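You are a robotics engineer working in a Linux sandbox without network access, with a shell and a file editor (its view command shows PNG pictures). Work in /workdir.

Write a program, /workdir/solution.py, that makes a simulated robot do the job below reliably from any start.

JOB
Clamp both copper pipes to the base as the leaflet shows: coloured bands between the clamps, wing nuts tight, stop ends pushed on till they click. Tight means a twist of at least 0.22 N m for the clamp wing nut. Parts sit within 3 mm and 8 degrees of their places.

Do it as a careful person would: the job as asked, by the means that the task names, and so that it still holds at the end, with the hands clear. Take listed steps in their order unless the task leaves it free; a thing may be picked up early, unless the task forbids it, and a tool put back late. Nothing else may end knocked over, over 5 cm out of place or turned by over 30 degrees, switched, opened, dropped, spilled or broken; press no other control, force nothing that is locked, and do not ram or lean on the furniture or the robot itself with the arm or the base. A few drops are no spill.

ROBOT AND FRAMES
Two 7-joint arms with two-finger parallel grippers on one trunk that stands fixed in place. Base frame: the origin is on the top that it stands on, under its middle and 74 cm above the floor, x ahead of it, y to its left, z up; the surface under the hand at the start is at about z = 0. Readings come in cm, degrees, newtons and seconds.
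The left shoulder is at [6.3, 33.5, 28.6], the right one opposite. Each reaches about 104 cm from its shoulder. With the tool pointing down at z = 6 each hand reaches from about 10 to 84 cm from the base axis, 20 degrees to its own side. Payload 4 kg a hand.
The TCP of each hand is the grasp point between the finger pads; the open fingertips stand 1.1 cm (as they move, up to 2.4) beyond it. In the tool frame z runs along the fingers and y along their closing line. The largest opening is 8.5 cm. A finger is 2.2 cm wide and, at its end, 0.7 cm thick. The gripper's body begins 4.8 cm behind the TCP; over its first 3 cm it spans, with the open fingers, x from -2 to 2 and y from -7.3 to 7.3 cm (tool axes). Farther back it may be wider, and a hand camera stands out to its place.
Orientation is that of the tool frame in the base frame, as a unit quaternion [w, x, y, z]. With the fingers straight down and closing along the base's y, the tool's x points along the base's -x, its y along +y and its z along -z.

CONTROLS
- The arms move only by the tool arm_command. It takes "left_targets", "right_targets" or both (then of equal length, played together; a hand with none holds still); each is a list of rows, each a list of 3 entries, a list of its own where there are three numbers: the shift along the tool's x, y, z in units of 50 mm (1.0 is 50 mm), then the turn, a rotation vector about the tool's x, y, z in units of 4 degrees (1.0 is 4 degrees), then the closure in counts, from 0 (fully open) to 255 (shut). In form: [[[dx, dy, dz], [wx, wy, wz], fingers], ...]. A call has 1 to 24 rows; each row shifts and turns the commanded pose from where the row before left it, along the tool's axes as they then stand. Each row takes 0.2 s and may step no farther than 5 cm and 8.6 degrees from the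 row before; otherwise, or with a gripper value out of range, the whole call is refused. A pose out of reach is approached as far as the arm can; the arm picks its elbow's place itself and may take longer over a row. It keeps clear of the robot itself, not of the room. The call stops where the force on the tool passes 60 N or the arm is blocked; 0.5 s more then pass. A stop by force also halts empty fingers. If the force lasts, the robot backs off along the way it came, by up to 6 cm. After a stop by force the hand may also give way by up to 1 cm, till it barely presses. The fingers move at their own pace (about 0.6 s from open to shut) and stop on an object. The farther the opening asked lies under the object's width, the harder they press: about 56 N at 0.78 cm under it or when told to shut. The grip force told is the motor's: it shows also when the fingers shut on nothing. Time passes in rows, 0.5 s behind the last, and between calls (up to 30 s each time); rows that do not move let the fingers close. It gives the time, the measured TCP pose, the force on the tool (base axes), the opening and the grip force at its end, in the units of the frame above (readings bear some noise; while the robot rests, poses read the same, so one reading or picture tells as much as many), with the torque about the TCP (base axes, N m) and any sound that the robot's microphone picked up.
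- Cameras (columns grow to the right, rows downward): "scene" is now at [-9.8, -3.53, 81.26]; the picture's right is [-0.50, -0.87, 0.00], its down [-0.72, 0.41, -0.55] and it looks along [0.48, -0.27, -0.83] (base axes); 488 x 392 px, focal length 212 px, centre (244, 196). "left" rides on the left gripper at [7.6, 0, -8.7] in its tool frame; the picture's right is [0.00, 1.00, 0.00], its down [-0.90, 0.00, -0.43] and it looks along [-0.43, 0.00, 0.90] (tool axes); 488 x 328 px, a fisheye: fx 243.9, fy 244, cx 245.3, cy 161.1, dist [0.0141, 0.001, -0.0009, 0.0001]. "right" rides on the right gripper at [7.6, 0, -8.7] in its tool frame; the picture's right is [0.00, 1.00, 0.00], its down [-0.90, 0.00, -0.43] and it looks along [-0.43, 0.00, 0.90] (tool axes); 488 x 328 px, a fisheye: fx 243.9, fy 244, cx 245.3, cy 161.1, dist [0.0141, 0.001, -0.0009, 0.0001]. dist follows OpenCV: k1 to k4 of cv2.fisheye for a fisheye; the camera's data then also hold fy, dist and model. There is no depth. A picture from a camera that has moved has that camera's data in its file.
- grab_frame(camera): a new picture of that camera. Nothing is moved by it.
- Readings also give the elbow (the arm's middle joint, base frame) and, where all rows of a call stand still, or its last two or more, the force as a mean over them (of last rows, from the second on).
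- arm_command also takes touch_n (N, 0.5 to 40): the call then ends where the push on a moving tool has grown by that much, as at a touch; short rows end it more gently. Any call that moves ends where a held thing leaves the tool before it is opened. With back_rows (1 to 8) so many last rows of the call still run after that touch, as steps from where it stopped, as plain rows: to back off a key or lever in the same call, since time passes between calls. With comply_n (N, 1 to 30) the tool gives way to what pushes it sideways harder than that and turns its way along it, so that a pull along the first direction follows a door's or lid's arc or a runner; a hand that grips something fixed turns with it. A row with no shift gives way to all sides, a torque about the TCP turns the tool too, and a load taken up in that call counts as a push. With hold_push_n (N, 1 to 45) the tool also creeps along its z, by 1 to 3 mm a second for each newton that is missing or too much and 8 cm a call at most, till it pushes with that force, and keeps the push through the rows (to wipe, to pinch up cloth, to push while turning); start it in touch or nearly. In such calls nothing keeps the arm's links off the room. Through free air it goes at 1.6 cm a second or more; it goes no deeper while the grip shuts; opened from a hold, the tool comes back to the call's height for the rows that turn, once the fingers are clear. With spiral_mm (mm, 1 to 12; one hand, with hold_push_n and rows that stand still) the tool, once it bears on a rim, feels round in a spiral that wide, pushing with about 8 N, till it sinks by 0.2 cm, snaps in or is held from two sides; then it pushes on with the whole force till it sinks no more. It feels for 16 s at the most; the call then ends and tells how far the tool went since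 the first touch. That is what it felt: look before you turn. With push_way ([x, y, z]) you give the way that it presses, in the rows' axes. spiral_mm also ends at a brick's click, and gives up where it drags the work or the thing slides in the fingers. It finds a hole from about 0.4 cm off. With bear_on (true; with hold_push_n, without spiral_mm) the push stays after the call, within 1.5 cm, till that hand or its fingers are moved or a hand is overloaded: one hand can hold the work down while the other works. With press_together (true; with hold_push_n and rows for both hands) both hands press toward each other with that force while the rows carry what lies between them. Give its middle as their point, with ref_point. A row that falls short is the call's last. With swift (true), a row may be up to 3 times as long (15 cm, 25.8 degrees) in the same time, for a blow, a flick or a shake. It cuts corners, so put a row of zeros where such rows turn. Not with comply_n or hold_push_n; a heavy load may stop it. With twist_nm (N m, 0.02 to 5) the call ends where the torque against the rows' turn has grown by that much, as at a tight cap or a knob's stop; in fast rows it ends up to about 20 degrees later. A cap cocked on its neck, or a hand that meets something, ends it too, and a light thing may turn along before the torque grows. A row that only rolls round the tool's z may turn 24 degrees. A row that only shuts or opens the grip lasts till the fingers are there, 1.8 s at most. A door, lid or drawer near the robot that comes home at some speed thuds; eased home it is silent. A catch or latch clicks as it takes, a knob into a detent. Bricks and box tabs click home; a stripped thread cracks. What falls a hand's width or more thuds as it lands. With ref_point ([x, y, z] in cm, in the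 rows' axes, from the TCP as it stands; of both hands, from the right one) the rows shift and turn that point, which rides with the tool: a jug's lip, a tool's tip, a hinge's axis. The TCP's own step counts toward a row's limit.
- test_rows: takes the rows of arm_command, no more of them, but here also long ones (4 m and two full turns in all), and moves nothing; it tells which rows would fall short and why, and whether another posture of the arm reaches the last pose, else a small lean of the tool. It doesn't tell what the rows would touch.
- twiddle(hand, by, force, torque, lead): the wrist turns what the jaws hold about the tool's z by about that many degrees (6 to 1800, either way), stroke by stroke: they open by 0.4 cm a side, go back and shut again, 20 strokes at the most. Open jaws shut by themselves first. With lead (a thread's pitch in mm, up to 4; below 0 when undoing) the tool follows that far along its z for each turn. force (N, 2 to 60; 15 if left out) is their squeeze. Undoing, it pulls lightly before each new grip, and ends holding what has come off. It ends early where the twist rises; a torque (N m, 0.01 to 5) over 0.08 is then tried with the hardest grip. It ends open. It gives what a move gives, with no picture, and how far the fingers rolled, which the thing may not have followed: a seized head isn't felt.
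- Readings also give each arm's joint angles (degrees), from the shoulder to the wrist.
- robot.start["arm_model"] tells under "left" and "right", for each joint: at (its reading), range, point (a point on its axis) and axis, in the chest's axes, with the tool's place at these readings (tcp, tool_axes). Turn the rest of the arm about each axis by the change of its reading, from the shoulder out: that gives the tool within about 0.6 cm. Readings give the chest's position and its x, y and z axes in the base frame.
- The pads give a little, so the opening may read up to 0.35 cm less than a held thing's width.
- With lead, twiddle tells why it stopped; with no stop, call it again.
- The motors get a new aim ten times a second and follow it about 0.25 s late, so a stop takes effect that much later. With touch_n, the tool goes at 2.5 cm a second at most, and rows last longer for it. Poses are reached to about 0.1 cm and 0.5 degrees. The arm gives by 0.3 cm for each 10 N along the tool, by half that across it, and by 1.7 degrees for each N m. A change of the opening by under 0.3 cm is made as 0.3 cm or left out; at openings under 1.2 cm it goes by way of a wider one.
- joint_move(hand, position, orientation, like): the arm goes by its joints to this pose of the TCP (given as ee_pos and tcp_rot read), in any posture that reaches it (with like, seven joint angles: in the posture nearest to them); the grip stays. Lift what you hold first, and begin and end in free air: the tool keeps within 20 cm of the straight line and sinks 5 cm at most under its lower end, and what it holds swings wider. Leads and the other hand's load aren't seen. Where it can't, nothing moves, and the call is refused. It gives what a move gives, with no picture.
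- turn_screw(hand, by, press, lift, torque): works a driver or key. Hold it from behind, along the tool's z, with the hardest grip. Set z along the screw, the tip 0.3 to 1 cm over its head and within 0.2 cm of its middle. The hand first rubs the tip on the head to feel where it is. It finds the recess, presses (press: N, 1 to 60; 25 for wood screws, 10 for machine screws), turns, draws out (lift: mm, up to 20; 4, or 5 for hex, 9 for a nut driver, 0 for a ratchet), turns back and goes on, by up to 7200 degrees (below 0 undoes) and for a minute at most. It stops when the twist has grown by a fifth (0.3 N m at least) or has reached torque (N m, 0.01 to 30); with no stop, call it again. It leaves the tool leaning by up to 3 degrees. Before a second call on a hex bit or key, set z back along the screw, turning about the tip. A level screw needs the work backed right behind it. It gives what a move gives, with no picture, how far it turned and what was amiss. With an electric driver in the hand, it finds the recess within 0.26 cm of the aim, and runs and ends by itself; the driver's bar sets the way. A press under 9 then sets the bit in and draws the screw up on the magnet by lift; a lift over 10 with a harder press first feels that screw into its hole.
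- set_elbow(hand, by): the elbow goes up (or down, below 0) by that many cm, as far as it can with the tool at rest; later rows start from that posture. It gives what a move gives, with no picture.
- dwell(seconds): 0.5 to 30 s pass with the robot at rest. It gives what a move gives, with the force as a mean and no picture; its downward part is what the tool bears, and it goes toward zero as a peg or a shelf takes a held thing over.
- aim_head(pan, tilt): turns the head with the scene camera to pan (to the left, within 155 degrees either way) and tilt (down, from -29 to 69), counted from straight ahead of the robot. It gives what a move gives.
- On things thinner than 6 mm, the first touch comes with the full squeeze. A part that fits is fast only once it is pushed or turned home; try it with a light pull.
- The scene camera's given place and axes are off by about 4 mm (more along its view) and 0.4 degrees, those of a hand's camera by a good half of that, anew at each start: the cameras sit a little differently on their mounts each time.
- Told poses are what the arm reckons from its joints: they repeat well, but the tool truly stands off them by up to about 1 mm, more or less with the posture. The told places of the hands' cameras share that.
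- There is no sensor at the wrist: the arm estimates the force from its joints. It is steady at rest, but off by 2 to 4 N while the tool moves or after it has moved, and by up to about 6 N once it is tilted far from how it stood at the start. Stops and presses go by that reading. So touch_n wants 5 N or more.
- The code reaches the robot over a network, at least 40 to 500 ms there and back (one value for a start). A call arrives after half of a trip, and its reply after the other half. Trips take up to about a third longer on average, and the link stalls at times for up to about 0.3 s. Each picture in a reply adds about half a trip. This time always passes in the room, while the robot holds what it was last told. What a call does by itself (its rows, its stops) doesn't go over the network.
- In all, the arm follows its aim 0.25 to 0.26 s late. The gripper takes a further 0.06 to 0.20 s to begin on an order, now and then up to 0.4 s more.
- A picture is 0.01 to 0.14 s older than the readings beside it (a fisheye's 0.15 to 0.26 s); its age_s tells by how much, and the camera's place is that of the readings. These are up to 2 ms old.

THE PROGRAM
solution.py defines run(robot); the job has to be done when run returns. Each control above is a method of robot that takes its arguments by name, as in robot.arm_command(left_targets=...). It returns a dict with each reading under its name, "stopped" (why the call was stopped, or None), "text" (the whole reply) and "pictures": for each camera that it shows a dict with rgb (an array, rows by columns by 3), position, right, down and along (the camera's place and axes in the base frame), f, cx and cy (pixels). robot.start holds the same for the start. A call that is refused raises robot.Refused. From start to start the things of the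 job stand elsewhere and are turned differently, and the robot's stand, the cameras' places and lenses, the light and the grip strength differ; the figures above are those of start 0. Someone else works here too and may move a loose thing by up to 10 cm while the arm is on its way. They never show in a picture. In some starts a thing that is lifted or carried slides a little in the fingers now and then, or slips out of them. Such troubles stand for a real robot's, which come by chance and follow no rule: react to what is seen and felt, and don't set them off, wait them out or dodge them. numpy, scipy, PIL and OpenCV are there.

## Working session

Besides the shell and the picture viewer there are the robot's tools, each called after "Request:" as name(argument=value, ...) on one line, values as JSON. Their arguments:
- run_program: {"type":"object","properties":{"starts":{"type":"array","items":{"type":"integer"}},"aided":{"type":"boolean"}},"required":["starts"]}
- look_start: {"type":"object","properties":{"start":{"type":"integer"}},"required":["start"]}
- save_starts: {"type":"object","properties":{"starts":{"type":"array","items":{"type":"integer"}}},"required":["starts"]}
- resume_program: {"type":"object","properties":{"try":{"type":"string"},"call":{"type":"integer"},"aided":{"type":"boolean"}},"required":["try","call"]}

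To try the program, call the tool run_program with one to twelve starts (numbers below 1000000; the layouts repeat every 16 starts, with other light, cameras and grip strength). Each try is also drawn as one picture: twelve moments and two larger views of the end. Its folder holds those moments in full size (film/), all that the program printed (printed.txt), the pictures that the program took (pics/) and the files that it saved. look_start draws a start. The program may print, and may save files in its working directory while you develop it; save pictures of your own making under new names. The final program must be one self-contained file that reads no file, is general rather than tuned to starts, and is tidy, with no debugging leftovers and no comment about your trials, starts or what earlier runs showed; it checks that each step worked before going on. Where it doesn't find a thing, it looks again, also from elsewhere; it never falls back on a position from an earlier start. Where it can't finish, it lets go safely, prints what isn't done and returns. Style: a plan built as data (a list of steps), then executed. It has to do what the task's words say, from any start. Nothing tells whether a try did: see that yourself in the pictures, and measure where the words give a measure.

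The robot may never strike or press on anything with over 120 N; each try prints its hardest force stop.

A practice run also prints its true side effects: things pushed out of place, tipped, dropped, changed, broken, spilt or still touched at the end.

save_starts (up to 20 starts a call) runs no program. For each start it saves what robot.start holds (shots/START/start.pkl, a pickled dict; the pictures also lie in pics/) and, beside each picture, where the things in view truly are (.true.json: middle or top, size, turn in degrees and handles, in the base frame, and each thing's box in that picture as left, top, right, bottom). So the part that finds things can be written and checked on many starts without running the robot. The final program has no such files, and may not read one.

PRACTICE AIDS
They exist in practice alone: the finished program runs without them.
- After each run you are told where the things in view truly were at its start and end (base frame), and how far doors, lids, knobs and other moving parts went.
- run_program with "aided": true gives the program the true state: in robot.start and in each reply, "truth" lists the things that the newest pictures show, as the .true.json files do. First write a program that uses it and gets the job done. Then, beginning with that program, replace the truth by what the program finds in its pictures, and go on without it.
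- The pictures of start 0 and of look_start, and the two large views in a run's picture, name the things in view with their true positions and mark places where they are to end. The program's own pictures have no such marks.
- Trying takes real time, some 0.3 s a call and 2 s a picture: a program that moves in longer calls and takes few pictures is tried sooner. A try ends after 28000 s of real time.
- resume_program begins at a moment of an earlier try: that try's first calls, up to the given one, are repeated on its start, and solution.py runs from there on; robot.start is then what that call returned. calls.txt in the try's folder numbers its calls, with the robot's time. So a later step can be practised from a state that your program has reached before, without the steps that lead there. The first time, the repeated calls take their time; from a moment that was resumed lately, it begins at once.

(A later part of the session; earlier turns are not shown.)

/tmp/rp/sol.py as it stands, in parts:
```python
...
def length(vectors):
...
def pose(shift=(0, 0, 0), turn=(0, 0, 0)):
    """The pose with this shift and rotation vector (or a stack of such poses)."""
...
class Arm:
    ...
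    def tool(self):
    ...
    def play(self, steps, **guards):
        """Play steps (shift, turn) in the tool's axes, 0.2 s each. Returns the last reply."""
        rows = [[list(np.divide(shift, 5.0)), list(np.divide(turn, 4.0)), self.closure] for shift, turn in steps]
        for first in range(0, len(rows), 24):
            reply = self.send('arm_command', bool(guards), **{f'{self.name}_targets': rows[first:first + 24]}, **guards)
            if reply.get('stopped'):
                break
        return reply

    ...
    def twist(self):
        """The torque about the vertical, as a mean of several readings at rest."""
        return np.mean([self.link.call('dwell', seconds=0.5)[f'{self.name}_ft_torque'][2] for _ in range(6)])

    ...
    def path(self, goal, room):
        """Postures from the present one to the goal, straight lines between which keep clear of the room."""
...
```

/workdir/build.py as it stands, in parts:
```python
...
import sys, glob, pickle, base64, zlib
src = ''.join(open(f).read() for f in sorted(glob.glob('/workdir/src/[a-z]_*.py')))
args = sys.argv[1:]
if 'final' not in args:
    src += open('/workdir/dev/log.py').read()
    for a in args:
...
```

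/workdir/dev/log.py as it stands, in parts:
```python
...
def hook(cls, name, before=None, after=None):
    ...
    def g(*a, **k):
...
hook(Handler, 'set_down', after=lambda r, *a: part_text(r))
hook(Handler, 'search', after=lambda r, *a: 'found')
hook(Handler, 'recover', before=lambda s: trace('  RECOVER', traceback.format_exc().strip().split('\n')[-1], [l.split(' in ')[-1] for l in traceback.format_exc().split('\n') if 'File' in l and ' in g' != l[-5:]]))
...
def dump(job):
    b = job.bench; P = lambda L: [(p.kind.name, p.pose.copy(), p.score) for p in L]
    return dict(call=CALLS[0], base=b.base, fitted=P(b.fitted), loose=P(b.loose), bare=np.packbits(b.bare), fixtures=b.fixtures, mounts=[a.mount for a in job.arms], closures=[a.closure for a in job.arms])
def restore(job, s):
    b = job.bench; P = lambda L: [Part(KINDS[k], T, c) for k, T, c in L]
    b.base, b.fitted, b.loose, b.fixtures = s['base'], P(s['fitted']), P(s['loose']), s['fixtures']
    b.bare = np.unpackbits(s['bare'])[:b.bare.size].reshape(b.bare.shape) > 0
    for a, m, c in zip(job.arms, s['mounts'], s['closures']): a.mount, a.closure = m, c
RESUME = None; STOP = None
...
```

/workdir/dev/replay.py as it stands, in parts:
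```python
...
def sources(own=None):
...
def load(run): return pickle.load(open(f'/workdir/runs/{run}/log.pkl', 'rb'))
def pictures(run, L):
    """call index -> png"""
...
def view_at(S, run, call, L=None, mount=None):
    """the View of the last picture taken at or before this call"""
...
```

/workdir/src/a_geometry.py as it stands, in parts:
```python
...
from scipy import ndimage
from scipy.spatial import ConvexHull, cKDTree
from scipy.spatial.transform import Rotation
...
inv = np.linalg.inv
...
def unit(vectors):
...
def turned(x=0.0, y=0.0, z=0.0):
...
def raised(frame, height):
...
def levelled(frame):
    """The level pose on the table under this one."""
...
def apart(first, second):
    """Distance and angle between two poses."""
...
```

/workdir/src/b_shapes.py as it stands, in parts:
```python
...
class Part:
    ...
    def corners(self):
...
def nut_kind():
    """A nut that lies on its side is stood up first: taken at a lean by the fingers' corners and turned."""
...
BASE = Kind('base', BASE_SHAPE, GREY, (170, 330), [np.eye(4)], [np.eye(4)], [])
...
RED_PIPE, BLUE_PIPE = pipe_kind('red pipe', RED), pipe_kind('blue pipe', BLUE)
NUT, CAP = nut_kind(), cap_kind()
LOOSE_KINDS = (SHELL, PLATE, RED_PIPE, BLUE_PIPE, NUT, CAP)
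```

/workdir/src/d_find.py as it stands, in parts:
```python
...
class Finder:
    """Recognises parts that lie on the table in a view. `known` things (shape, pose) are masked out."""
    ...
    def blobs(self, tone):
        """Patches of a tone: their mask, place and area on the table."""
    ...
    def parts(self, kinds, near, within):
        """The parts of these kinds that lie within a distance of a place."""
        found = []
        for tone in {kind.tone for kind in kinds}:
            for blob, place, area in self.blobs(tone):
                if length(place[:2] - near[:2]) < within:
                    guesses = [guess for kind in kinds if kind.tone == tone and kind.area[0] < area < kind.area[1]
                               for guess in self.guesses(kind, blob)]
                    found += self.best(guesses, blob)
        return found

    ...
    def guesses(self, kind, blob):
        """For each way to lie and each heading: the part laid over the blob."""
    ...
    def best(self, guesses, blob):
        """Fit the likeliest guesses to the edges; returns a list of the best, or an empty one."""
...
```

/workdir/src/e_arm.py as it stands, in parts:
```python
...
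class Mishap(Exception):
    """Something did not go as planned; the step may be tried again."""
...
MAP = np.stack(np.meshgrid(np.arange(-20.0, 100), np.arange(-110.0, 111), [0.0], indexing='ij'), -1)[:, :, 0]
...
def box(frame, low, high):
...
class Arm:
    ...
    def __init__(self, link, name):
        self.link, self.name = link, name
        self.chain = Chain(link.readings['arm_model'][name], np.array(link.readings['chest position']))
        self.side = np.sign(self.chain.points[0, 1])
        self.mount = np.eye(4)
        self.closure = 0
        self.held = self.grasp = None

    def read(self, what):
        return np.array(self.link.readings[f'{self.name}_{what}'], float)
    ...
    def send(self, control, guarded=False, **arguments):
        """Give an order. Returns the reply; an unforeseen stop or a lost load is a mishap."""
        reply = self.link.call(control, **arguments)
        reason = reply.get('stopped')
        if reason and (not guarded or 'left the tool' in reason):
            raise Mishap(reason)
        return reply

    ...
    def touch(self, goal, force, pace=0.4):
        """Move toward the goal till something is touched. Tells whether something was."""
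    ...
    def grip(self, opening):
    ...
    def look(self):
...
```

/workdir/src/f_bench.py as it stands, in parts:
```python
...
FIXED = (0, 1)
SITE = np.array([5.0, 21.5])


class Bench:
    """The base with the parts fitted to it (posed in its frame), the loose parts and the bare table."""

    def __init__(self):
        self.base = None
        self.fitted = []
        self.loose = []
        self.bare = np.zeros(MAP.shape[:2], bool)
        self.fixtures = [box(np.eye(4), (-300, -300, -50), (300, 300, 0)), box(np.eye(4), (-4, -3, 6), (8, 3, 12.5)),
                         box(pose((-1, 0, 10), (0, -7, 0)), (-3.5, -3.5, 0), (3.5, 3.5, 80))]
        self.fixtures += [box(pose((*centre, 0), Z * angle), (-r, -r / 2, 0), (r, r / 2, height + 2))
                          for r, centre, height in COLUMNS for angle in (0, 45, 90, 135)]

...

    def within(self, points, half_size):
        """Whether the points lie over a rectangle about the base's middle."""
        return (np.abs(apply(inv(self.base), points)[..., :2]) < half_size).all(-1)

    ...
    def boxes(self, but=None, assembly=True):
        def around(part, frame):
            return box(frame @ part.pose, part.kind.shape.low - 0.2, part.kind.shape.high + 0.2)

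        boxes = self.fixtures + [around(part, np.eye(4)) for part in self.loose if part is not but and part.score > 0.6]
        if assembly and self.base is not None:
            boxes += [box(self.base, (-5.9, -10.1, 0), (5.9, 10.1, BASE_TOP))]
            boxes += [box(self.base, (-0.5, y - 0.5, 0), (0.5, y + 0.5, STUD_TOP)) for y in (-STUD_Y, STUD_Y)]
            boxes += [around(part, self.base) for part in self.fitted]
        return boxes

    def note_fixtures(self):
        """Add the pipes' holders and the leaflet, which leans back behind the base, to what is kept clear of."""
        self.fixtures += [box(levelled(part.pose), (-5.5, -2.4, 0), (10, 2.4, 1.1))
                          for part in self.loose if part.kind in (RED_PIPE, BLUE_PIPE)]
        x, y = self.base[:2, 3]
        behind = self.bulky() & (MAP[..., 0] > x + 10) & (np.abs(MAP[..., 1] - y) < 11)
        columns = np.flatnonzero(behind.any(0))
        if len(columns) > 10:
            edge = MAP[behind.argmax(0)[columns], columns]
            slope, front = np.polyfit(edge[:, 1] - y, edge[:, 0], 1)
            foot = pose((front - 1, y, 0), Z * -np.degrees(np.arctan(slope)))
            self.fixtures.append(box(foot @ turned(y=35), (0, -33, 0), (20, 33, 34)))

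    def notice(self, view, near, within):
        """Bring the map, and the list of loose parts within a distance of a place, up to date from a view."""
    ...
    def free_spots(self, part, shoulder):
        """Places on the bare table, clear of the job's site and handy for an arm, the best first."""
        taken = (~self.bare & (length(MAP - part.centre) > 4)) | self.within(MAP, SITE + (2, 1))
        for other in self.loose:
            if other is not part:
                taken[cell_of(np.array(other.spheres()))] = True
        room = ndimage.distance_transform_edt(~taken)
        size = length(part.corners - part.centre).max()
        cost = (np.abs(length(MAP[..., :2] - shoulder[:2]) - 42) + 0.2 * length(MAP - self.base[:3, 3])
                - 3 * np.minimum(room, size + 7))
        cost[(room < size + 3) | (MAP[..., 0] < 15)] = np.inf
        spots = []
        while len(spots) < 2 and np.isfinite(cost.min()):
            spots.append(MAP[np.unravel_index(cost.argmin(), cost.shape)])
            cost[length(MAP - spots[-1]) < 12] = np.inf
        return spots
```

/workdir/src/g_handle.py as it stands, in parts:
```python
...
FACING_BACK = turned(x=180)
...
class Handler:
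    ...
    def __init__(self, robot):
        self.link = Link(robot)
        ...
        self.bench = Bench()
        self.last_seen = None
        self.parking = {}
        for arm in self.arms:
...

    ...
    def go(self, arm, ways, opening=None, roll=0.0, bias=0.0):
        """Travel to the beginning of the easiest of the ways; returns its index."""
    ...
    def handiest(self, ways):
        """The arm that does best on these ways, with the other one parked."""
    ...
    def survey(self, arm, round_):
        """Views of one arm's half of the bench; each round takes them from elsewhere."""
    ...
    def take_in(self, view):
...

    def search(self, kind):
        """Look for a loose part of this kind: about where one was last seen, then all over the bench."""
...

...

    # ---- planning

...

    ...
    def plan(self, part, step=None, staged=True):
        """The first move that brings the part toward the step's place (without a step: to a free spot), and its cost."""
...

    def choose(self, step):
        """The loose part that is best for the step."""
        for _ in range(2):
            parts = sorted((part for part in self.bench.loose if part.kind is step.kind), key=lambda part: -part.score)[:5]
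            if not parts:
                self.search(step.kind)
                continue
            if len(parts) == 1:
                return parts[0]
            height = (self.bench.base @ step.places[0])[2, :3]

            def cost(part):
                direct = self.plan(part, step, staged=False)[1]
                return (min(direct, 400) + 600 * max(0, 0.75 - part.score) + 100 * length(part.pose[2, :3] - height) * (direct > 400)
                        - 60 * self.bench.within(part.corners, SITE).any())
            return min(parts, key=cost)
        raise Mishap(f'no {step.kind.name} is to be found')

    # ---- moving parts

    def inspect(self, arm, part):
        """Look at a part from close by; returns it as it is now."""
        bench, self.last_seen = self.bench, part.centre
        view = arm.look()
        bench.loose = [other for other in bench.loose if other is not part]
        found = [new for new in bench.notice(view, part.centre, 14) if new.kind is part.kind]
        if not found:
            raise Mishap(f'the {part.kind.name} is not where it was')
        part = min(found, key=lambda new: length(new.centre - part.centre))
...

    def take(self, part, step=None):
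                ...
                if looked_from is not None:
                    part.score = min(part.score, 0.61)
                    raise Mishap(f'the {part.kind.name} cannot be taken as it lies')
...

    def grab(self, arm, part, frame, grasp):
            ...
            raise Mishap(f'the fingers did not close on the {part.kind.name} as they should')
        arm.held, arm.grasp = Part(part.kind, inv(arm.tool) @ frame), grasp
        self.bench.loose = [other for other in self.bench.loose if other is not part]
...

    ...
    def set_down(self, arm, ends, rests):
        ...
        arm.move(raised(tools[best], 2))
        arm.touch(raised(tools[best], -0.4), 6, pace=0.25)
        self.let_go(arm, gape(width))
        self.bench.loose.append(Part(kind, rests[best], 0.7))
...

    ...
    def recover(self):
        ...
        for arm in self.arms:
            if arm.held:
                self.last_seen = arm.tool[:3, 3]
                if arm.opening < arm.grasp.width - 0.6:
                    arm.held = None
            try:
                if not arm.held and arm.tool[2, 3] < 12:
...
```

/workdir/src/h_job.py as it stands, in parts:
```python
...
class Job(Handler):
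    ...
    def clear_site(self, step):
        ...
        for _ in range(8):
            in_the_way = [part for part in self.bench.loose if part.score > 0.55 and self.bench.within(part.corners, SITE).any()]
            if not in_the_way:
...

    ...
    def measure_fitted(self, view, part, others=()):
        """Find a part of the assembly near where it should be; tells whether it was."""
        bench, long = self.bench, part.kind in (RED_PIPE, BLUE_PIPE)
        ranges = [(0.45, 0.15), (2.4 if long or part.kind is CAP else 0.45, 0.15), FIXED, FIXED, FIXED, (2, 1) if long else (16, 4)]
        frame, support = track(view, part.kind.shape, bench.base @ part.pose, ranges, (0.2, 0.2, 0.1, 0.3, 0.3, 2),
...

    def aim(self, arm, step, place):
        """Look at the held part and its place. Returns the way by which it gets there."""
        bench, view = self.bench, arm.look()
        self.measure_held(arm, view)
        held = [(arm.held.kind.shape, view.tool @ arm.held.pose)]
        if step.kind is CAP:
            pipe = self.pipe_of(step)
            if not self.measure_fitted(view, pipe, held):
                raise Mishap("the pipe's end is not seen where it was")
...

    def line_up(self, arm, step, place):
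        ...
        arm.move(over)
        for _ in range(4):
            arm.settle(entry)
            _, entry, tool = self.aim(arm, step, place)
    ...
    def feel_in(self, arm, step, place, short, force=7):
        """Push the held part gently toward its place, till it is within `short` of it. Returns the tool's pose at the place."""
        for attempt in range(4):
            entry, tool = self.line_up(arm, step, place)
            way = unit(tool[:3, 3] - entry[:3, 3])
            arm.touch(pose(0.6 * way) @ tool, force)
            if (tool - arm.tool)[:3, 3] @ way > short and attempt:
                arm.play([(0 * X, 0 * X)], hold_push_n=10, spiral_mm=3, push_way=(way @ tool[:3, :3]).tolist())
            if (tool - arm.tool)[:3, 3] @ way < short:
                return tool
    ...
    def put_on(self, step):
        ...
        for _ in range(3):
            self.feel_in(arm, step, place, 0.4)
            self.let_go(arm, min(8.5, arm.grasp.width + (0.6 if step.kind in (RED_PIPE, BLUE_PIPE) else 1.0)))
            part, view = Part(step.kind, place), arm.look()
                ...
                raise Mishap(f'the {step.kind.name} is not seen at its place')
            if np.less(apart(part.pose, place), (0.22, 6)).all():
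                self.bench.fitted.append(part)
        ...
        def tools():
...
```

View /tmp/m.png

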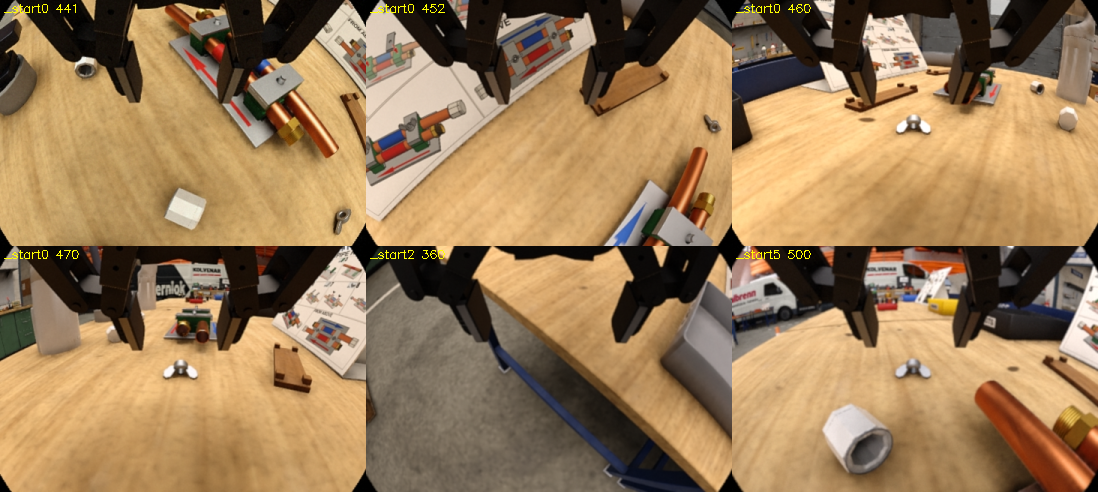

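```bash
cd /workdir && cat > /tmp/t.py <<'EOF'
import sys,time; sys.path.insert(0,'/workdir/dev')
from replay import *
def traits(rgb):
    red, green, blue = np.moveaxis(cv2.GaussianBlur(rgb.astype(np.float32), (0, 0), 0.6) + 4, -1, 0)
    return np.stack([(red - blue) / (red + blue), (red - green) / (red + green), np.log(red + green)], -1)
def usual(rgb):
    t=traits(rgb); wood = ((t > (0.12, 0.01, 5)) & (t < (0.45, 0.16, 7))).all(-1)
    for _ in range(2):
        u=np.median(t[wood],0); wood=(np.abs(t - u) < (0.08, 0.04, 0.4)).all(-1)
    return u
for run in ['028_start2','028_start5','028_start0','026_start17','026_start3','026_start9','026_start13','026_start22','025_start4','025_start7','025_start8']:
    for h in ('left','right'):
        U=np.array([usual(cv2.imread(f)[...,::-1]) for f in sorted(glob.glob(f'runs/{run}/pics/*_{h}.png'))[:12]])
        print(run[4:],h[0],'warm',np.sort(U[:,0]).round(2)[[0,1,len(U)//2,-1]],'light',np.sort(U[:,2]).round(2)[[0,1,len(U)//2,-1]],end=' | ' if h=='left' else '\n')
L=load('028_start2'); P=pictures('028_start2',L); t=traits(cv2.imread(P[359])[::-1,::-1,::-1]); print(t[250:300,60:150].mean((0,1)),t[60:100,280:320].mean((0,1)))
S=sources()
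for run,call in (('028_start0',460),('028_start0',470),('028_start5',500)):
    L=load(run); v=view_at(S,run,call,L); F=S.Finder(v)
    c=v.tool@S.pose((-1.5,0,10)); c=c[:3,3]
    for blob,place,area in F.blobs(S.GREY):
        if S.length(place[:2]-c[:2])<5:
            G=list(F.guesses(S.NUT,blob)); print(place.round(1),round(area,1),blob.sum(),max(g.score for g in G),[ (p.pose[2,:3].round(1),p.score) for p in F.best(G,blob)])
EOF
python3 /tmp/t.py
```

```text
start2 l warm [0.27 0.27 0.28 0.28] light [5.96 5.99 6.03 6.1 ] | start2 r warm [0.13 0.13 0.31 0.32] light [5.32 5.43 5.94 6.02]
start5 l warm [0.26 0.26 0.27 0.27] light [5.99 5.99 6.03 6.09] | start5 r warm [0.24 0.25 0.26 0.27] light [5.94 6.   6.07 6.17]
start0 l warm [0.29 0.29 0.3  0.31] light [5.93 5.94 6.01 6.09] | start0 r warm [0.3  0.31 0.31 0.32] light [5.93 5.96 6.   6.09]
start17 l warm [0.26 0.27 0.27 0.28] light [5.95 5.96 6.02 6.08] | start17 r warm [0.27 0.27 0.27 0.29] light [5.9  5.91 5.99 6.06]
start3 l warm [0.27 0.28 0.28 0.3 ] light [5.88 5.91 6.03 6.05] | start3 r warm [0.13 0.13 0.3  0.31] light [5.32 5.33 5.9  5.99]
start9 l warm [0.22 0.23 0.27 0.28] light [6.02 6.06 6.14 6.18] | start9 r warm [0.26 0.27 0.28 0.29] light [5.91 5.94 6.03 6.15]
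start13 l warm [0.21 0.23 0.27 0.31] light [5.95 6.09 6.17 6.2 ] | start13 r warm [0.26 0.26 0.27 0.28] light [6.05 6.09 6.11 6.16]
start22 l warm [0.22 0.23 0.24 0.25] light [5.78 5.81 5.89 5.94] | start22 r warm [0.2  0.2  0.2  0.21] light [5.83 5.94 5.99 6.06]
start4 l warm [0.18 0.18 0.19 0.28] light [5.93 6.02 6.07 6.11] | start4 r warm [0.19 0.2  0.22 0.29] light [6.   6.04 6.16 6.21]
start7 l warm [0.24 0.25 0.28 0.3 ] light [5.98 6.   6.07 6.15] | start7 r warm [0.12 0.12 0.27 0.29] light [5.56 5.65 6.08 6.09]
start8 l warm [0.24 0.26 0.27 0.28] light [6.   6.05 6.07 6.18] | start8 r warm [0.26 0.26 0.27 0.27] light [5.85 5.9  5.91 5.97]
[0.13325183 0.05238635 5.4296794 ] [0.31709403 0.12202182 5.9119983 ]
[34.3  6.9  1. ] 13.0 754 0.8940397350993378 [(array([-0.9,  0. , -0.4]), np.float64(0.8712660028449501))]
[ 32.4 -43.4   1. ] 13.2 747 0.89 [(array([-0.9,  0. , -0.4]), np.float64(0.8666927899686521))]
[27.7 47.1  1. ] 13.8 832 0.8603896103896104 [(array([-0.9, -0. , -0.4]), np.float64(0.888765711489648))]
```

```bash
cd /workdir && python3 tr.py 028_start5 233 290 | cut -c1-140 | grep -v "base\|held"; python3 - <<'EOF'
def edit(p,*pairs):
    p='/workdir/src/'+p; s=open(p).read()
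    for a,b in pairs:
        assert s.count(a)==1,(a,s.count(a)); s=s.replace(a,b)
    open(p,'w').write(s)
open('/workdir/ed.py','w').write('''def edit(p,*pairs):
    p=p if p.startswith('/') else '/workdir/src/'+p; s=open(p).read()
    for a,b in pairs:
        assert s.count(a)==1,(a,s.count(a)); s=s.replace(a,b)
    open(p,'w').write(s)
def between(p,start,end,new):
    p='/workdir/src/'+p; s=open(p).read(); assert s.count(start)==1,(start,s.count(start)); i=s.index(start); j=s.index(end,i+1) if end else len(s)
    open(p,'w').write(s[:i]+new+s[j:])
''')
from ed import *
edit('d_find.py',
('''    for _ in range(2):
        usual = np.median(traits[wood], 0) if wood.any() else np.zeros(3)
''','''    wood &= traits[..., 0] >= np.percentile(traits[wood, 0], 85) if wood.any() else False
    for _ in range(3):
        usual = np.median(traits[wood], 0) if wood.any() else np.zeros(3)
'''),
('''                    guesses = [guess for kind in kinds if kind.tone == tone and kind.area[0] < area < kind.area[1]
                               for''','''                    steepness = unit(self.view.camera[:3, 3] - place)[2]
                    guesses = [guess for kind in kinds if kind.tone == tone and kind.area[0] < area < kind.area[1] / steepness
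                               for'''))
edit('a_geometry.py',('import ConvexHull, cKDTree','import ConvexHull, Delaunay, cKDTree'))
edit('f_bench.py',
('''        self.bare = np.zeros(MAP.shape[:2], bool)
''','''        self.bare = np.zeros(MAP.shape[:2], bool)
        self.field = np.zeros(MAP.shape[:2], bool)
'''),
('"""The base with the parts fitted to it (posed in its frame), the loose parts and the bare table."""',
'''"""The base with the parts fitted to it (posed in its frame) and the loose parts.

    `bare` maps where the table was seen free, `field` where it is sure to be: among the things that lay on it.
    """'''),
('''        self.fixtures += [box(levelled(part.pose), (-5.5, -2.4, 0), (10, 2.4, 1.1))
                          for part in self.loose if part.kind in (RED_PIPE, BLUE_PIPE)]
''','''        self.fixtures += [box(levelled(part.pose), (-5.5, -2.4, 0), (10, 2.4, 1.1))
                          for part in self.loose if part.kind in PIPES and part.score > SURE]
        things = [Part(BASE, self.base)] + [part for part in self.loose if part.score > 0.8]
        self.field = Delaunay(np.vstack([part.corners[:, :2] for part in things])).find_simplex(MAP[..., :2]) >= 0
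'''),
('part.score > 0.6]','part.score > SURE]'),
('(room < size + 3) | (MAP[..., 0] < 15)]','(room < size + 3) | ~self.field]'),
('SITE = np.array([5.0, 21.5])\n','SITE = np.array([5.0, 21.5])\nSURE = 0.62\n'),
('    def within(self','''    def in_stock(self, kind):
        return [part for part in self.loose if part.kind is kind and part.score > SURE]

    def within(self'''))
edit('b_shapes.py',("NUT, CAP = nut_kind()","PIPES = (RED_PIPE, BLUE_PIPE)\nNUT, CAP = nut_kind()"))
between('g_handle.py','    def search(self, kind):','    # ---- planning','''    def views_of(self, place):
        """Views of a place on the table from three sides."""
        for heading in (0, 120, -120):
            ways = [[pose((*place[:2], 20), Z * (heading + change)) @ FACING_BACK @ turned(y=lean) @ pose(X * -3)]
                    for change in (0, 30, -30) for lean in (0, 25, -25)]
            try:
                arm = self.handiest(ways)
                arm.grip(8.5)
                self.go(arm, ways)
            except Mishap:
                continue
            yield arm.look()

    def search(self, kind, views):
        """Take in the views till one more part of this kind is known. Tells whether one is."""
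        known = len(self.bench.in_stock(kind))
        for view in views:
            self.take_in(view)
            if len(self.bench.in_stock(kind)) > known:
                return True
        return False

''')
between('g_handle.py','    def choose(self, step):','    # ---- moving parts','''    def choose(self, step):
        """The loose part that is best for the step. Looks for what has gone missing first."""
        bench, kind = self.bench, step.kind
        while self.missing:
            part = self.missing.pop()
            self.search(part.kind, self.views_of(part.centre))
        if not bench.in_stock(kind):
            doubtful = sorted((part for part in bench.loose if part.kind is kind), key=lambda part: -part.score)[:3]
            views = [self.views_of(part.centre) for part in doubtful] + [self.survey(arm, i) for i in range(3) for arm in self.arms]
            if not self.search(kind, itertools.chain(*views)):
                raise Mishap(f'no {kind.name} is to be found')
        up = (bench.base @ step.places[0])[2, :3]

        def cost(part):
            direct = self.plan(part, step, staged=False)[1]
            return (min(direct, 400 + 100 * length(part.pose[2, :3] - up)) + 2000 * max(0, 0.75 - part.score)
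                    - 60 * bench.within(part.corners, SITE).any())

        parts = bench.in_stock(kind)
        return min(parts, key=cost) if len(parts) > 1 else parts[0]

''')
edit('g_handle.py',
('self.last_seen = None\n        self.parking','self.missing = []\n        self.parking'),
('''        bench, self.last_seen = self.bench, part.centre
        view = arm.look()
        bench.loose = [other for other in bench.loose if other is not part]
        found = [new for new in bench.notice(view, part.centre, 14) if new.kind is part.kind]
        if not found:
''','''        bench, view = self.bench, arm.look()
        bench.loose = [other for other in bench.loose if other is not part]
        found = [new for new in bench.notice(view, part.centre, 14) if new.kind is part.kind and new.score > SURE - 0.1]
        if not found:
            self.missing.append(part)
'''),
("part.score = min(part.score, 0.61)","part.score = min(part.score, SURE + 0.01)"),
('''        arm.touch(raised(tools[best], -0.4), 6, pace=0.25)
''','''        if not arm.touch(raised(tools[best], -0.8), 6, pace=0.25):
            self.bench.field &= length(MAP - ends[best][:3, 3]) > 10
            raise Mishap(f'there is nothing under the {kind.name} to put it on')
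'''),
('''            if arm.held:
                self.last_seen = arm.tool[:3, 3]
                if arm.opening < arm.grasp.width - 0.6:
                    arm.held = None
''','''            if arm.held and (arm.lost or arm.opening < arm.grasp.width - 0.6):
                self.missing.append(Part(arm.held.kind, arm.tool @ arm.held.pose))
                arm.held = None
'''),
("arm.held, arm.grasp = Part(part.kind, inv(arm.tool) @ frame), grasp","arm.held, arm.grasp, arm.lost = Part(part.kind, inv(arm.tool) @ frame), grasp, False"))
edit('e_arm.py',("self.held = self.grasp = None\n","self.held = self.grasp = None\n        self.lost = False\n"),
('''        if reason and (not guarded or 'left the tool' in reason):
            raise''','''        dropped = 'left the tool' in str(reason)
        self.lost |= dropped
        if dropped or (reason and not guarded):
            raise'''))
edit('h_job.py',
("part.score > 0.55 and","part.score > SURE and"),
("part.kind in (RED_PIPE, BLUE_PIPE)\n","part.kind in PIPES\n"),
("step.kind in (RED_PIPE, BLUE_PIPE)","step.kind in PIPES"),
("for attempt in range(4):\n            entry","for _ in range(4):\n            entry"),
("@ way > short and attempt:","@ way > short:"),
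("@ way < short:","@ way < short + 0.15:"),
("place, 0.4)","place, 0.25)"),
("            if np.less(apart(part.pose, place), (0.22, 6)).all():","""            allowed = (0.35, 0.2 if step.kind in PIPES else 0.35, 0.45)
            if (np.abs(part.centre - place[:3, 3]) < allowed).all() and apart(part.pose, place)[1] < 6:"""))
edit('/workdir/dev/log.py',("hook(Handler, 'search', after=lambda r, *a: 'found')","hook(Handler, 'search', after=lambda r, b, s, kind, v: f'{kind.name} {r}')"),
("bare=np.packbits(b.bare),","bare=np.packbits(b.bare), field=np.packbits(b.field),"),
("    for a, m, c in zip(job.arms","    b.field = np.unpackbits(s['field'])[:b.bare.size].reshape(b.bare.shape) > 0 if 'field' in s else (MAP[..., 0] > 12) & (MAP[..., 0] < 45) & (abs(MAP[..., 1] - b.base[1, 3]) < 35)\n    for a, m, c in zip(job.arms"))
EOF
python3 build.py from=028_start0:10
```

```text
236 inspect left shell [19.2 -9 .9] up[0 0 -1] .99 moved [.2 .1]
242 RECOVER the fingers did not close on the clamp shell as they should ['run' 'action' 'put_on' 'fetch' 'take' 'grab']
245 STEP 6 put an upper shell on stud 1 cpu 72
245 choose shell [19.2 -9 .9] up[0 0 -1] .99
249 inspect left shell [12.8 -11.6 .9] up[0 0 -1] .97 moved [7 1.3]
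253 inspect left shell [12.8 -11.5 .9] up[0 0 -1] .99 moved [.1 .1]
260 take left lean 0 open 6.68 q[79 32 -4 101 3 47 18] final cpu 6
273 feel_in [-.06 .04 .05][-.2 -.2 0] F[-1 3 1] q[34 30 2 130 -2 21 -119]
277 fitted True [-.05 .04 -.02][.4 0 -.1] s0.95
277 STEP 7 put an upper shell on stud 2 cpu 84
277 choose shell [31.9 59.7 .9] up[0 0 -1] .97
283 RECOVER the clamp shell is not where it was ['run' 'action' 'put_on' 'fetch' 'take' 'inspect']
286 STEP 7 put an upper shell on stud 2 cpu 86
290 search found
290 choose shell [31.9 59.7 .9] up[0 0 -1] .97
resume at call 437 t None
1809 lines
```

Request:
resume_program(try="028_start0", call=437, aided=true)

```text
start 0: the program ran to its end; ended at 1730 s after 585 calls; force stops 0; side effects: none; picture: runs/029_start0/film.png
truly, at the start (base frame, cm): clamp shell middle [12.1, -13.3, 0.9], turned 170.0 degrees; clamp shell middle [21.2, 11.6, 0.9], turned -66.0 degrees; clamp cover plate middle [28.6, 2.2, 0.5], turned -2.0 degrees; clamp shell middle [33.4, -55.0, 0.9], turned -123.0 degrees; clamp shell middle [15.3, -42.8, 0.9], turned -63.0 degrees; clamp cover plate middle [20.8, -18.2, 0.5], turned 31.0 degrees; red banded pipe middle [45.6, -2.4, 1.9], turned -96.0 degrees; blue banded pipe middle [47.8, -38.0, 1.9], turned -110.0 degrees; clamp wing nut middle [34.5, 6.7, 0.6], turned -150.0 degrees; clamp wing nut middle [32.3, -43.1, 0.6], turned 5.0 degrees; pipe stop end middle [14.6, -5.9, 1.5], turned 73.0 degrees; pipe stop end middle [17.3, -29.1, 1.5], turned 124.0 degrees; blue pipe holder middle [47.7, -38.3, 0.8], turned -110.0 degrees; red pipe holder middle [45.6, -2.1, 0.8], turned -96.0 degrees; grey parts bin middle [64.0, -66.0, 3.0], turned -90.0 degrees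; pipe run leaflet middle [67.2, -21.6, 13.3], turned -94.0 degrees
truly, at the end (base frame, cm): clamp shell middle [33.0, -12.0, 1.7], turned 88.0 degrees; clamp shell middle [32.7, -23.9, 3.5], turned -92.0 degrees; clamp cover plate middle [32.7, -23.9, 4.2], turned 89.0 degrees; clamp shell middle [32.7, -24.0, 1.7], turned -92.0 degrees; clamp shell middle [33.0, -11.9, 3.5], turned 88.0 degrees; clamp cover plate middle [33.1, -12.0, 4.2], turned 88.0 degrees; red banded pipe middle [31.1, -15.8, 2.6], turned 68.0 degrees; blue banded pipe middle [34.6, -20.2, 2.6], turned -116.0 degrees; clamp wing nut middle [32.8, -24.0, 5.8], turned -139.0 degrees; clamp wing nut middle [33.1, -12.0, 5.8], turned -80.0 degrees; pipe stop end middle [20.8, -5.8, 1.5], turned 90.0 degrees; pipe stop end middle [17.3, -29.1, 1.5], turned 124.0 degrees; clamp base middle [32.9, -18.0, 2.8], turned -91.0 degrees; blue pipe holder middle [47.7, -38.3, 0.8], turned -110.0 degrees; red pipe holder middle [45.7, -2.1, 0.8], turned -96.0 degrees
push a stop end onto the red pipe: the stop end does not keep still in the fingers
push a stop end onto the red pipe: it found no way there; nothing moved
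push a stop end onto the red pipe: it found no way there; nothing moved
push a stop end onto the red pipe: it found no way there; nothing moved
push a stop end onto the red pipe: it found no way there; nothing moved
dev: gave up
```

```bash
cd /workdir; python3 pic.py 1 1 028_start5:283; ls runs | tail -1; python3 tr.py $(ls runs | tail -1) | cut -c1-200 | grep -v " base " | head -70
```

```text
029_start0
0 STEP 10 start a wing nut on stud 1 cpu 1
0 choose nut [35.1 5.8 1] up[-.9 0 -.4] .89
9 inspect right nut [35 5.6 1] up[-.9 0 -.4] .86 moved [.2 1.8] TRUE [34.5 6.7 .6] -150 113
16 take right lean 40 open 3.88 q[72 54 -1 68 28 88 37] stage [17 7 0] cpu 30
18 held [.02 0 -.24][.3 -.4 .1] s0.88 at [34.83 5.74 11.15] TRUE [34.5 6.6 10.6] -151 113
24 set_down nut [17 7 0] up[0 0 1] .70
28 inspect right nut [17 7 0] up[0 0 1] .75 moved [.1 1.4] TRUE [17 7 1.1] -91 0
35 take right lean 0 open 3.88 q[75 27 1 108 0 44 104] final
38 held [.08 .02 -.61][1.4 .3 .8] s0.89 at [33.11 -24 10.63] TRUE [33.1 -24.1 11.4] 180 0
42 held [-.06 0 .08][-.5 1.1 -.4] s0.85 at [33.03 -24.02 6.17] TRUE [33 -24 7] -179 2
48 feel_in [-.01 0 .11][0 .1 0] F[-2 0 1] q[38 22 23 135 -16 24 88]
54 STEP 11 tighten the wing nut on stud 1 cpu 37
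78 twist .19 z7.55 F[0 -1 1] o5.24 q[64 56 -1 60 1 64 -4]
88 twist .02 z7.52 F[-1 -1 0] o5.24 q[85 63 52 61 -46 75 -65]
98 twist .07 z7.50 F[0 1 0] o5.24 q[87 65 59 62 -53 78 -87]
108 twist .08 z7.53 F[1 0 0] o5.24 q[89 68 65 62 -58 80 -88]
118 twist -.01 z7.52 F[0 0 0] o5.29 q[89 68 66 62 -59 81 -90]
128 twist -.03 z7.52 F[0 0 2] o5.29 q[89 68 67 62 -60 82 -90]
138 twist .04 z7.45 F[-1 0 1] o5.29 q[90 69 68 62 -61 82 -90]
148 twist .24 z7.51 F[0 1 0] o5.29 q[90 69 69 62 -61 82 -89]
158 twist .04 z7.53 F[0 1 1] o5.29 q[90 70 71 62 -63 84 -89]
168 twist .15 z7.50 F[0 0 2] o5.29 q[90 71 73 62 -64 84 -90]
178 twist .11 z7.53 F[-1 0 1] o5.29 q[90 71 73 62 -65 85 -90]
180 * arm_command stopped in row 20 (left hand): the torque grew by the amount asked; th
186 twist .17 z7.48 F[0 0 2] o1.6 q[84 62 48 62 -44 73 78]
193 twist .31 z7.48 F[1 -1 1] o1.63 q[84 61 47 62 -42 72 85]
200 twist .21 z7.48 F[-1 0 2] o1.68 q[83 61 45 62 -41 71 91]
207 twist .27 z7.48 F[0 -2 0] o1.68 q[83 61 45 62 -40 71 98]
214 twist .09 z7.47 F[0 -2 1] o1.68 q[82 60 43 62 -39 71 104]
221 twist .45 z7.46 F[1 1 1] o1.68 q[82 60 42 62 -38 70 110]
228 twist .29 z7.45 F[0 -1 1] o1.68 q[81 60 40 62 -36 70 116]
235 twist .63 z7.44 F[-1 0 2] o1.68 q[81 60 40 62 -36 70 124]
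238 STEP 12 start a wing nut on stud 2 cpu 39
238 choose nut [32.3 -42.2 1] up[-.9 0 -.4] .91
245 inspect right nut [32.3 -42.1 1] up[-.9 0 -.4] .87 moved [.1 1.6] TRUE [32.3 -43.1 .6] 5 113
253 take right lean 40 open 3.88 q[-48 36 0 111 -25 68 -20] stage [17 7 0] cpu 25
255 held [.16 .03 -.4][.8 0 .1] s0.87 at [32.28 -42.49 11.15] TRUE [32.3 -43.2 10.6] 5 113
262 set_down nut [17 7 0] up[0 0 1] .70
266 inspect right nut [17 6.8 0] up[0 0 1] .77 moved [.2 .3] TRUE [17 6.9 1.1] -90 0
273 take right lean 0 open 3.88 q[74 27 0 108 0 45 106] final
276 held [.04 -.07 -.22][-.1 -.6 .4] s0.89 at [33.14 -12.07 10.22] TRUE [33.2 -12 11.1] -91 0
284 held [.09 -.01 -.15][.1 -.6 .4] s0.8 at [32.97 -12.03 6.46] TRUE [33.1 -12 7.2] -90 1
289 * arm_command stopped in row 1 (right hand): it sank and bears again or is held fro
289 feel_in [-.16 .01 .28][0 -1 -.4] F[-1 1 1] q[35 26 -3 124 2 30 140]
295 STEP 13 tighten the wing nut on stud 2 cpu 70
313 twist -.09 z7.52 F[0 -2 1] o5.2 q[38 27 1 124 0 29 -8]
323 twist -.04 z7.53 F[0 0 0] o5.24 q[5 36 -45 123 42 38 48]
333 twist -.12 z7.56 F[-2 -2 1] o5.24 q[-7 51 -71 123 62 56 70]
343 twist .00 z7.55 F[-1 0 2] o5.29 q[-10 63 -84 123 70 71 82]
353 twist -.18 z7.57 F[0 0 2] o5.29 q[-10 65 -86 123 70 73 89]
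363 twist -.03 z7.55 F[1 0 2] o5.29 q[-10 67 -87 123 71 75 89]
373 twist -.06 z7.54 F[-2 1 -1] o5.29 q[-10 67 -88 123 72 76 89]
383 twist .06 z7.55 F[0 -1 0] o5.29 q[-10 68 -89 123 72 77 90]
393 twist -.08 z7.59 F[-1 1 1] o5.29 q[-10 70 -90 123 73 79 89]
403 twist -.13 z7.54 F[1 0 1] o5.29 q[-10 71 -91 123 73 80 89]
413 twist -.05 z7.54 F[-1 1 1] o5.29 q[-10 72 -92 123 74 82 89]
423 twist -.17 z7.55 F[0 0 -1] o5.29 q[-9 73 -93 123 74 83 90]
425 * arm_command stopped in row 6 (right hand): the torque grew by the amount asked; th
431 twist -.18 z7.56 F[2 2 0] o1.56 q[-10 67 -87 123 72 76 44]
438 twist -.09 z7.55 F[-1 2 0] o1.6 q[-10 66 -86 123 71 75 38]
445 twist -.18 z7.55 F[0 1 0] o1.6 q[-10 65 -86 123 71 74 31]
452 twist .12 z7.55 F[1 0 0] o1.6 q[-9 64 -85 123 70 72 24]
459 twist -.02 z7.55 F[-3 2 1] o1.63 q[-9 63 -84 123 70 71 18]
466 twist .07 z7.54 F[-1 -1 0] o1.68 q[-9 62 -83 123 69 70 12]
473 twist .11 z7.54 F[-1 -1 0] o1.68 q[-9 61 -82 123 69 69 5]
480 twist .14 z7.54 F[-1 -1 0] o1.68 q[-9 61 -81 123 68 68 -1]
489 twist .01 z7.57 F[1 1 2] o5.24 q[-8 82 -101 123 77 95 162]
491 * arm_command stopped in row 3 (right hand): the torque grew by the amount asked; th
497 twist -.22 z7.58 F[-2 2 0] o1.68 q[-8 80 -100 123 76 93 148]
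504 twist .28 z7.58 F[-1 0 0] o1.68 q[-8 79 -99 123 76 92 142]
```

View /tmp/m.png

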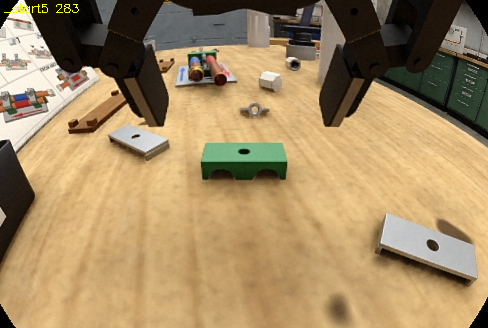

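```bash
cd /workdir; python3 tr.py 029_start0 505 | cut -c1-190 | grep -v " base " | head -40; cat > /tmp/t.py <<'EOF'
import sys; sys.path.insert(0,'/workdir/dev')
from replay import *
L=load('029_start0'); R=L['replies']
for a,b,h in ((162,236,'left'),(407,512,'right')):
    line=''
    for c,k,r in R[a:b]:
        if c=='dwell': line+=' %.2f'%r[h+'_ft_torque'][2]
        elif c=='arm_command':
            rows=k[h+'_targets']; line+='\n%s %.0f g%d M%.2f'%(h[0],sum(x[1][2] for x in rows)*4,rows[-1][2],r[h+'_ft_torque'][2])
    print(line.replace('0.','.'))
print([x for x in R[180][2]['text'].split('\n') if 'right' not in x])
EOF
python3 /tmp/t.py
```

```text
511 twist .57 z7.58 F[1 2 -1] o1.68 q[-8 79 -98 123 76 91 136]
514 STEP 14 clear the way for the stop ends cpu 71
514 STEP 15 push a stop end onto the red pipe cpu 71
514 choose end [14.5 -6.1 1.5] up[0 0 1] .91
523 inspect left end [14.7 -5.9 1.5] up[0 0 1] .89 moved [.3 .3] TRUE [14.6 -5.9 1.5] 73 90
530 take left lean 0 open 3.04 q[76 26 -1 110 1 44 29] final cpu 3
533 held [.2 -.17 -.21][-.4 1 .8] s0.9 at [31.42 .31 11.77] TRUE [31.3 .5 11.5] 116 90
533 fitted True [.02 .23 -.42][-1 0 -1.3] s1 TRUE [31.1 -15.8 2.6] 76 90
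541 held [-.13 -.02 .08][.1 1.2 0] s0.82 at [31.61 .71 2.07] TRUE [31.4 .8 1.9] 176 90
541 fitted True [.1 .13 .22][0 0 .2] s0.96 TRUE [31.1 -15.8 2.6] 74 90
546 held [.03 0 -.02][.2 -3.2 .4] s0.82 at [31.68 .74 2.39] TRUE [31.5 .8 2.2] -95 88
546 fitted True [-.08 -.03 .07][-.2 0 -.1] s1 TRUE [31.1 -15.8 2.6] 71 90
550 held [.1 .03 -.09][.4 4.3 -.3] s0.8 at [31.63 .63 2.43] TRUE [31.5 .8 2.2] 105 92
550 fitted True [-.02 -.07 .07][-.2 0 -.1] s1 TRUE [31.1 -15.8 2.6] 69 90
555 held [-.01 -.01 -.01][-.5 -2.8 -.8] s0.76 at [31.65 .63 2.38] TRUE [31.5 .8 2.1] -86 88
555 fitted True [-.02 .05 .01][.1 0 -.1] s1 TRUE [31.1 -15.8 2.6] 68 90
555 RECOVER the stop end does not keep still in the fingers ['run' 'action' 'push_on' 'feel_in' 'line_up']
561 set_down end [21 -6 1.5] up[0 0 1] .70
562 STEP 15 push a stop end onto the red pipe cpu 84
562 choose end [17.4 -29.3 1.5] up[0 0 1] .92
564 REFUSED joint_move it found no way there; nothing moved
566 REFUSED joint_move it found no way there; nothing moved
568 REFUSED joint_move it found no way there; nothing moved
570 REFUSED joint_move it found no way there; nothing moved
572 REFUSED joint_move it found no way there; nothing moved
572 RECOVER it found no way there; nothing moved ['swing' 'send' 'logged_call' 'call' 'call' '_answer' 'swing' 'send' 'logged_call' 'call' 'call' '_answer' 'swing' 'send' 'logged_call' 'call
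575 STEP 15 push a stop end onto the red pipe cpu 86
575 choose end [17.4 -29.3 1.5] up[0 0 1] .92
577 REFUSED joint_move it found no way there; nothing moved
577 RECOVER it found no way there; nothing moved ['swing' 'send' 'logged_call' 'call' 'call' '_answer' 'run' 'action' 'push_on' 'fetch' 'take' 'travel' 'swing']
579 STEP 15 push a stop end onto the red pipe cpu 90
579 choose end [17.4 -29.3 1.5] up[0 0 1] .92
581 REFUSED joint_move it found no way there; nothing moved
581 RECOVER it found no way there; nothing moved ['swing' 'send' 'logged_call' 'call' 'call' '_answer' 'run' 'action' 'push_on' 'fetch' 'take' 'travel' 'swing']
583 STEP 15 push a stop end onto the red pipe cpu 93
583 choose end [17.4 -29.3 1.5] up[0 0 1] .92
585 REFUSED joint_move it found no way there; nothing moved
585 GIVE UP it found no way there; nothing moved
585 END cpu 96

 .15 .16 .15 .15 .16 .16
l 0 g255 M.16
l 179 g255 M.18
l 0 g99 M.13
l -180 g99 M.11 .12 .11 .12 .12 .11 .11
l 0 g255 M.20
l 180 g255 M-.01 .00 .06 .21 .23 .26 .24
l 7 g255 M.57 .29 .40 .26 .32 .28 .30
l 7 g255 M.41 .19 .31 .12 .27 .16 .22
l 7 g255 M.42 .29 .34 .34 .18 .29 .16
l 7 g255 M.33 .13 .04 .21 .17 .01 .00
l 7 g255 M.48 .60 .45 .42 .50 .34 .41
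l 7 g255 M.81 .37 .24 .42 .34 .14 .22
l 7 g255 M1.10 .85 .43 .54 .64 .66 .65
l 0 g99 M.15
 -.05 -.05 -.05 -.04 -.04 -.05
r 0 g255 M-.04
r 179 g255 M-.02
r 0 g99 M-.14
r -180 g99 M-.21 -.17 -.16 -.17 -.17 -.17 -.16
r 0 g255 M-.16
r 180 g255 M-.30 -.19 -.11 -.12 -.18 -.29 -.19
r 7 g255 M.26 .09 -.05 -.01 -.20 -.22 -.16
r 7 g255 M.22 -.05 -.20 -.27 -.27 -.15 -.16
r 7 g255 M.34 .21 .15 .11 .06 .11 .06
r 7 g255 M.23 .06 .03 -.04 -.05 -.06 -.07
r 7 g255 M.19 .07 .09 .05 .12 .05 .04
r 7 g255 M.27 .24 .15 .10 .05 .10 .01
r 7 g255 M.23 .26 .11 .04 .16 .14 .15
r 7 g255 M.49
r 0 g99 M-.21
r -180 g99 M.00 .01 .01 .02 .01 .01 .01
r 0 g255 M.20
r 211 g255 M-.34 -.31 -.17 -.33 -.25 -.16 -.08
r 7 g255 M.74 .38 .24 .23 .44 .16 .24
r 7 g255 M1.21 .89 .63 .38 .40 .53 .60
r 0 g99 M-.02
['t: 1094.1', 'left_ee_pos: [33.01, -24.01, 7.48]', 'left_tcp_rot: [0.001, -0.507, 0.862, -0.002]', 'left_wrist_force: [0.5, -1.2, 0.8]', 'left_mean force: [0.05, -1.02, 1.17]', 'left_ft_torque: [0.25, 0.21, 0.0]', 'left_opening: 1.6', 'left_grasp_force: 55.8', 'left_joint angles: [84.3, 61.8, 48.4, 61.9, -43.6, 72.7, 78.5]', 'left_elbow: [10.51, -3.99, 48.12]', 'chest position: [-0.0, 0.0, 28.58]', 'chest axes: [[1.0, 0.0, 0.0], [0.0, 1.0, 0.0], [0.0, 0.0, 1.0]]', 'head pan, tilt: [-29.7, 56.4]']
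```

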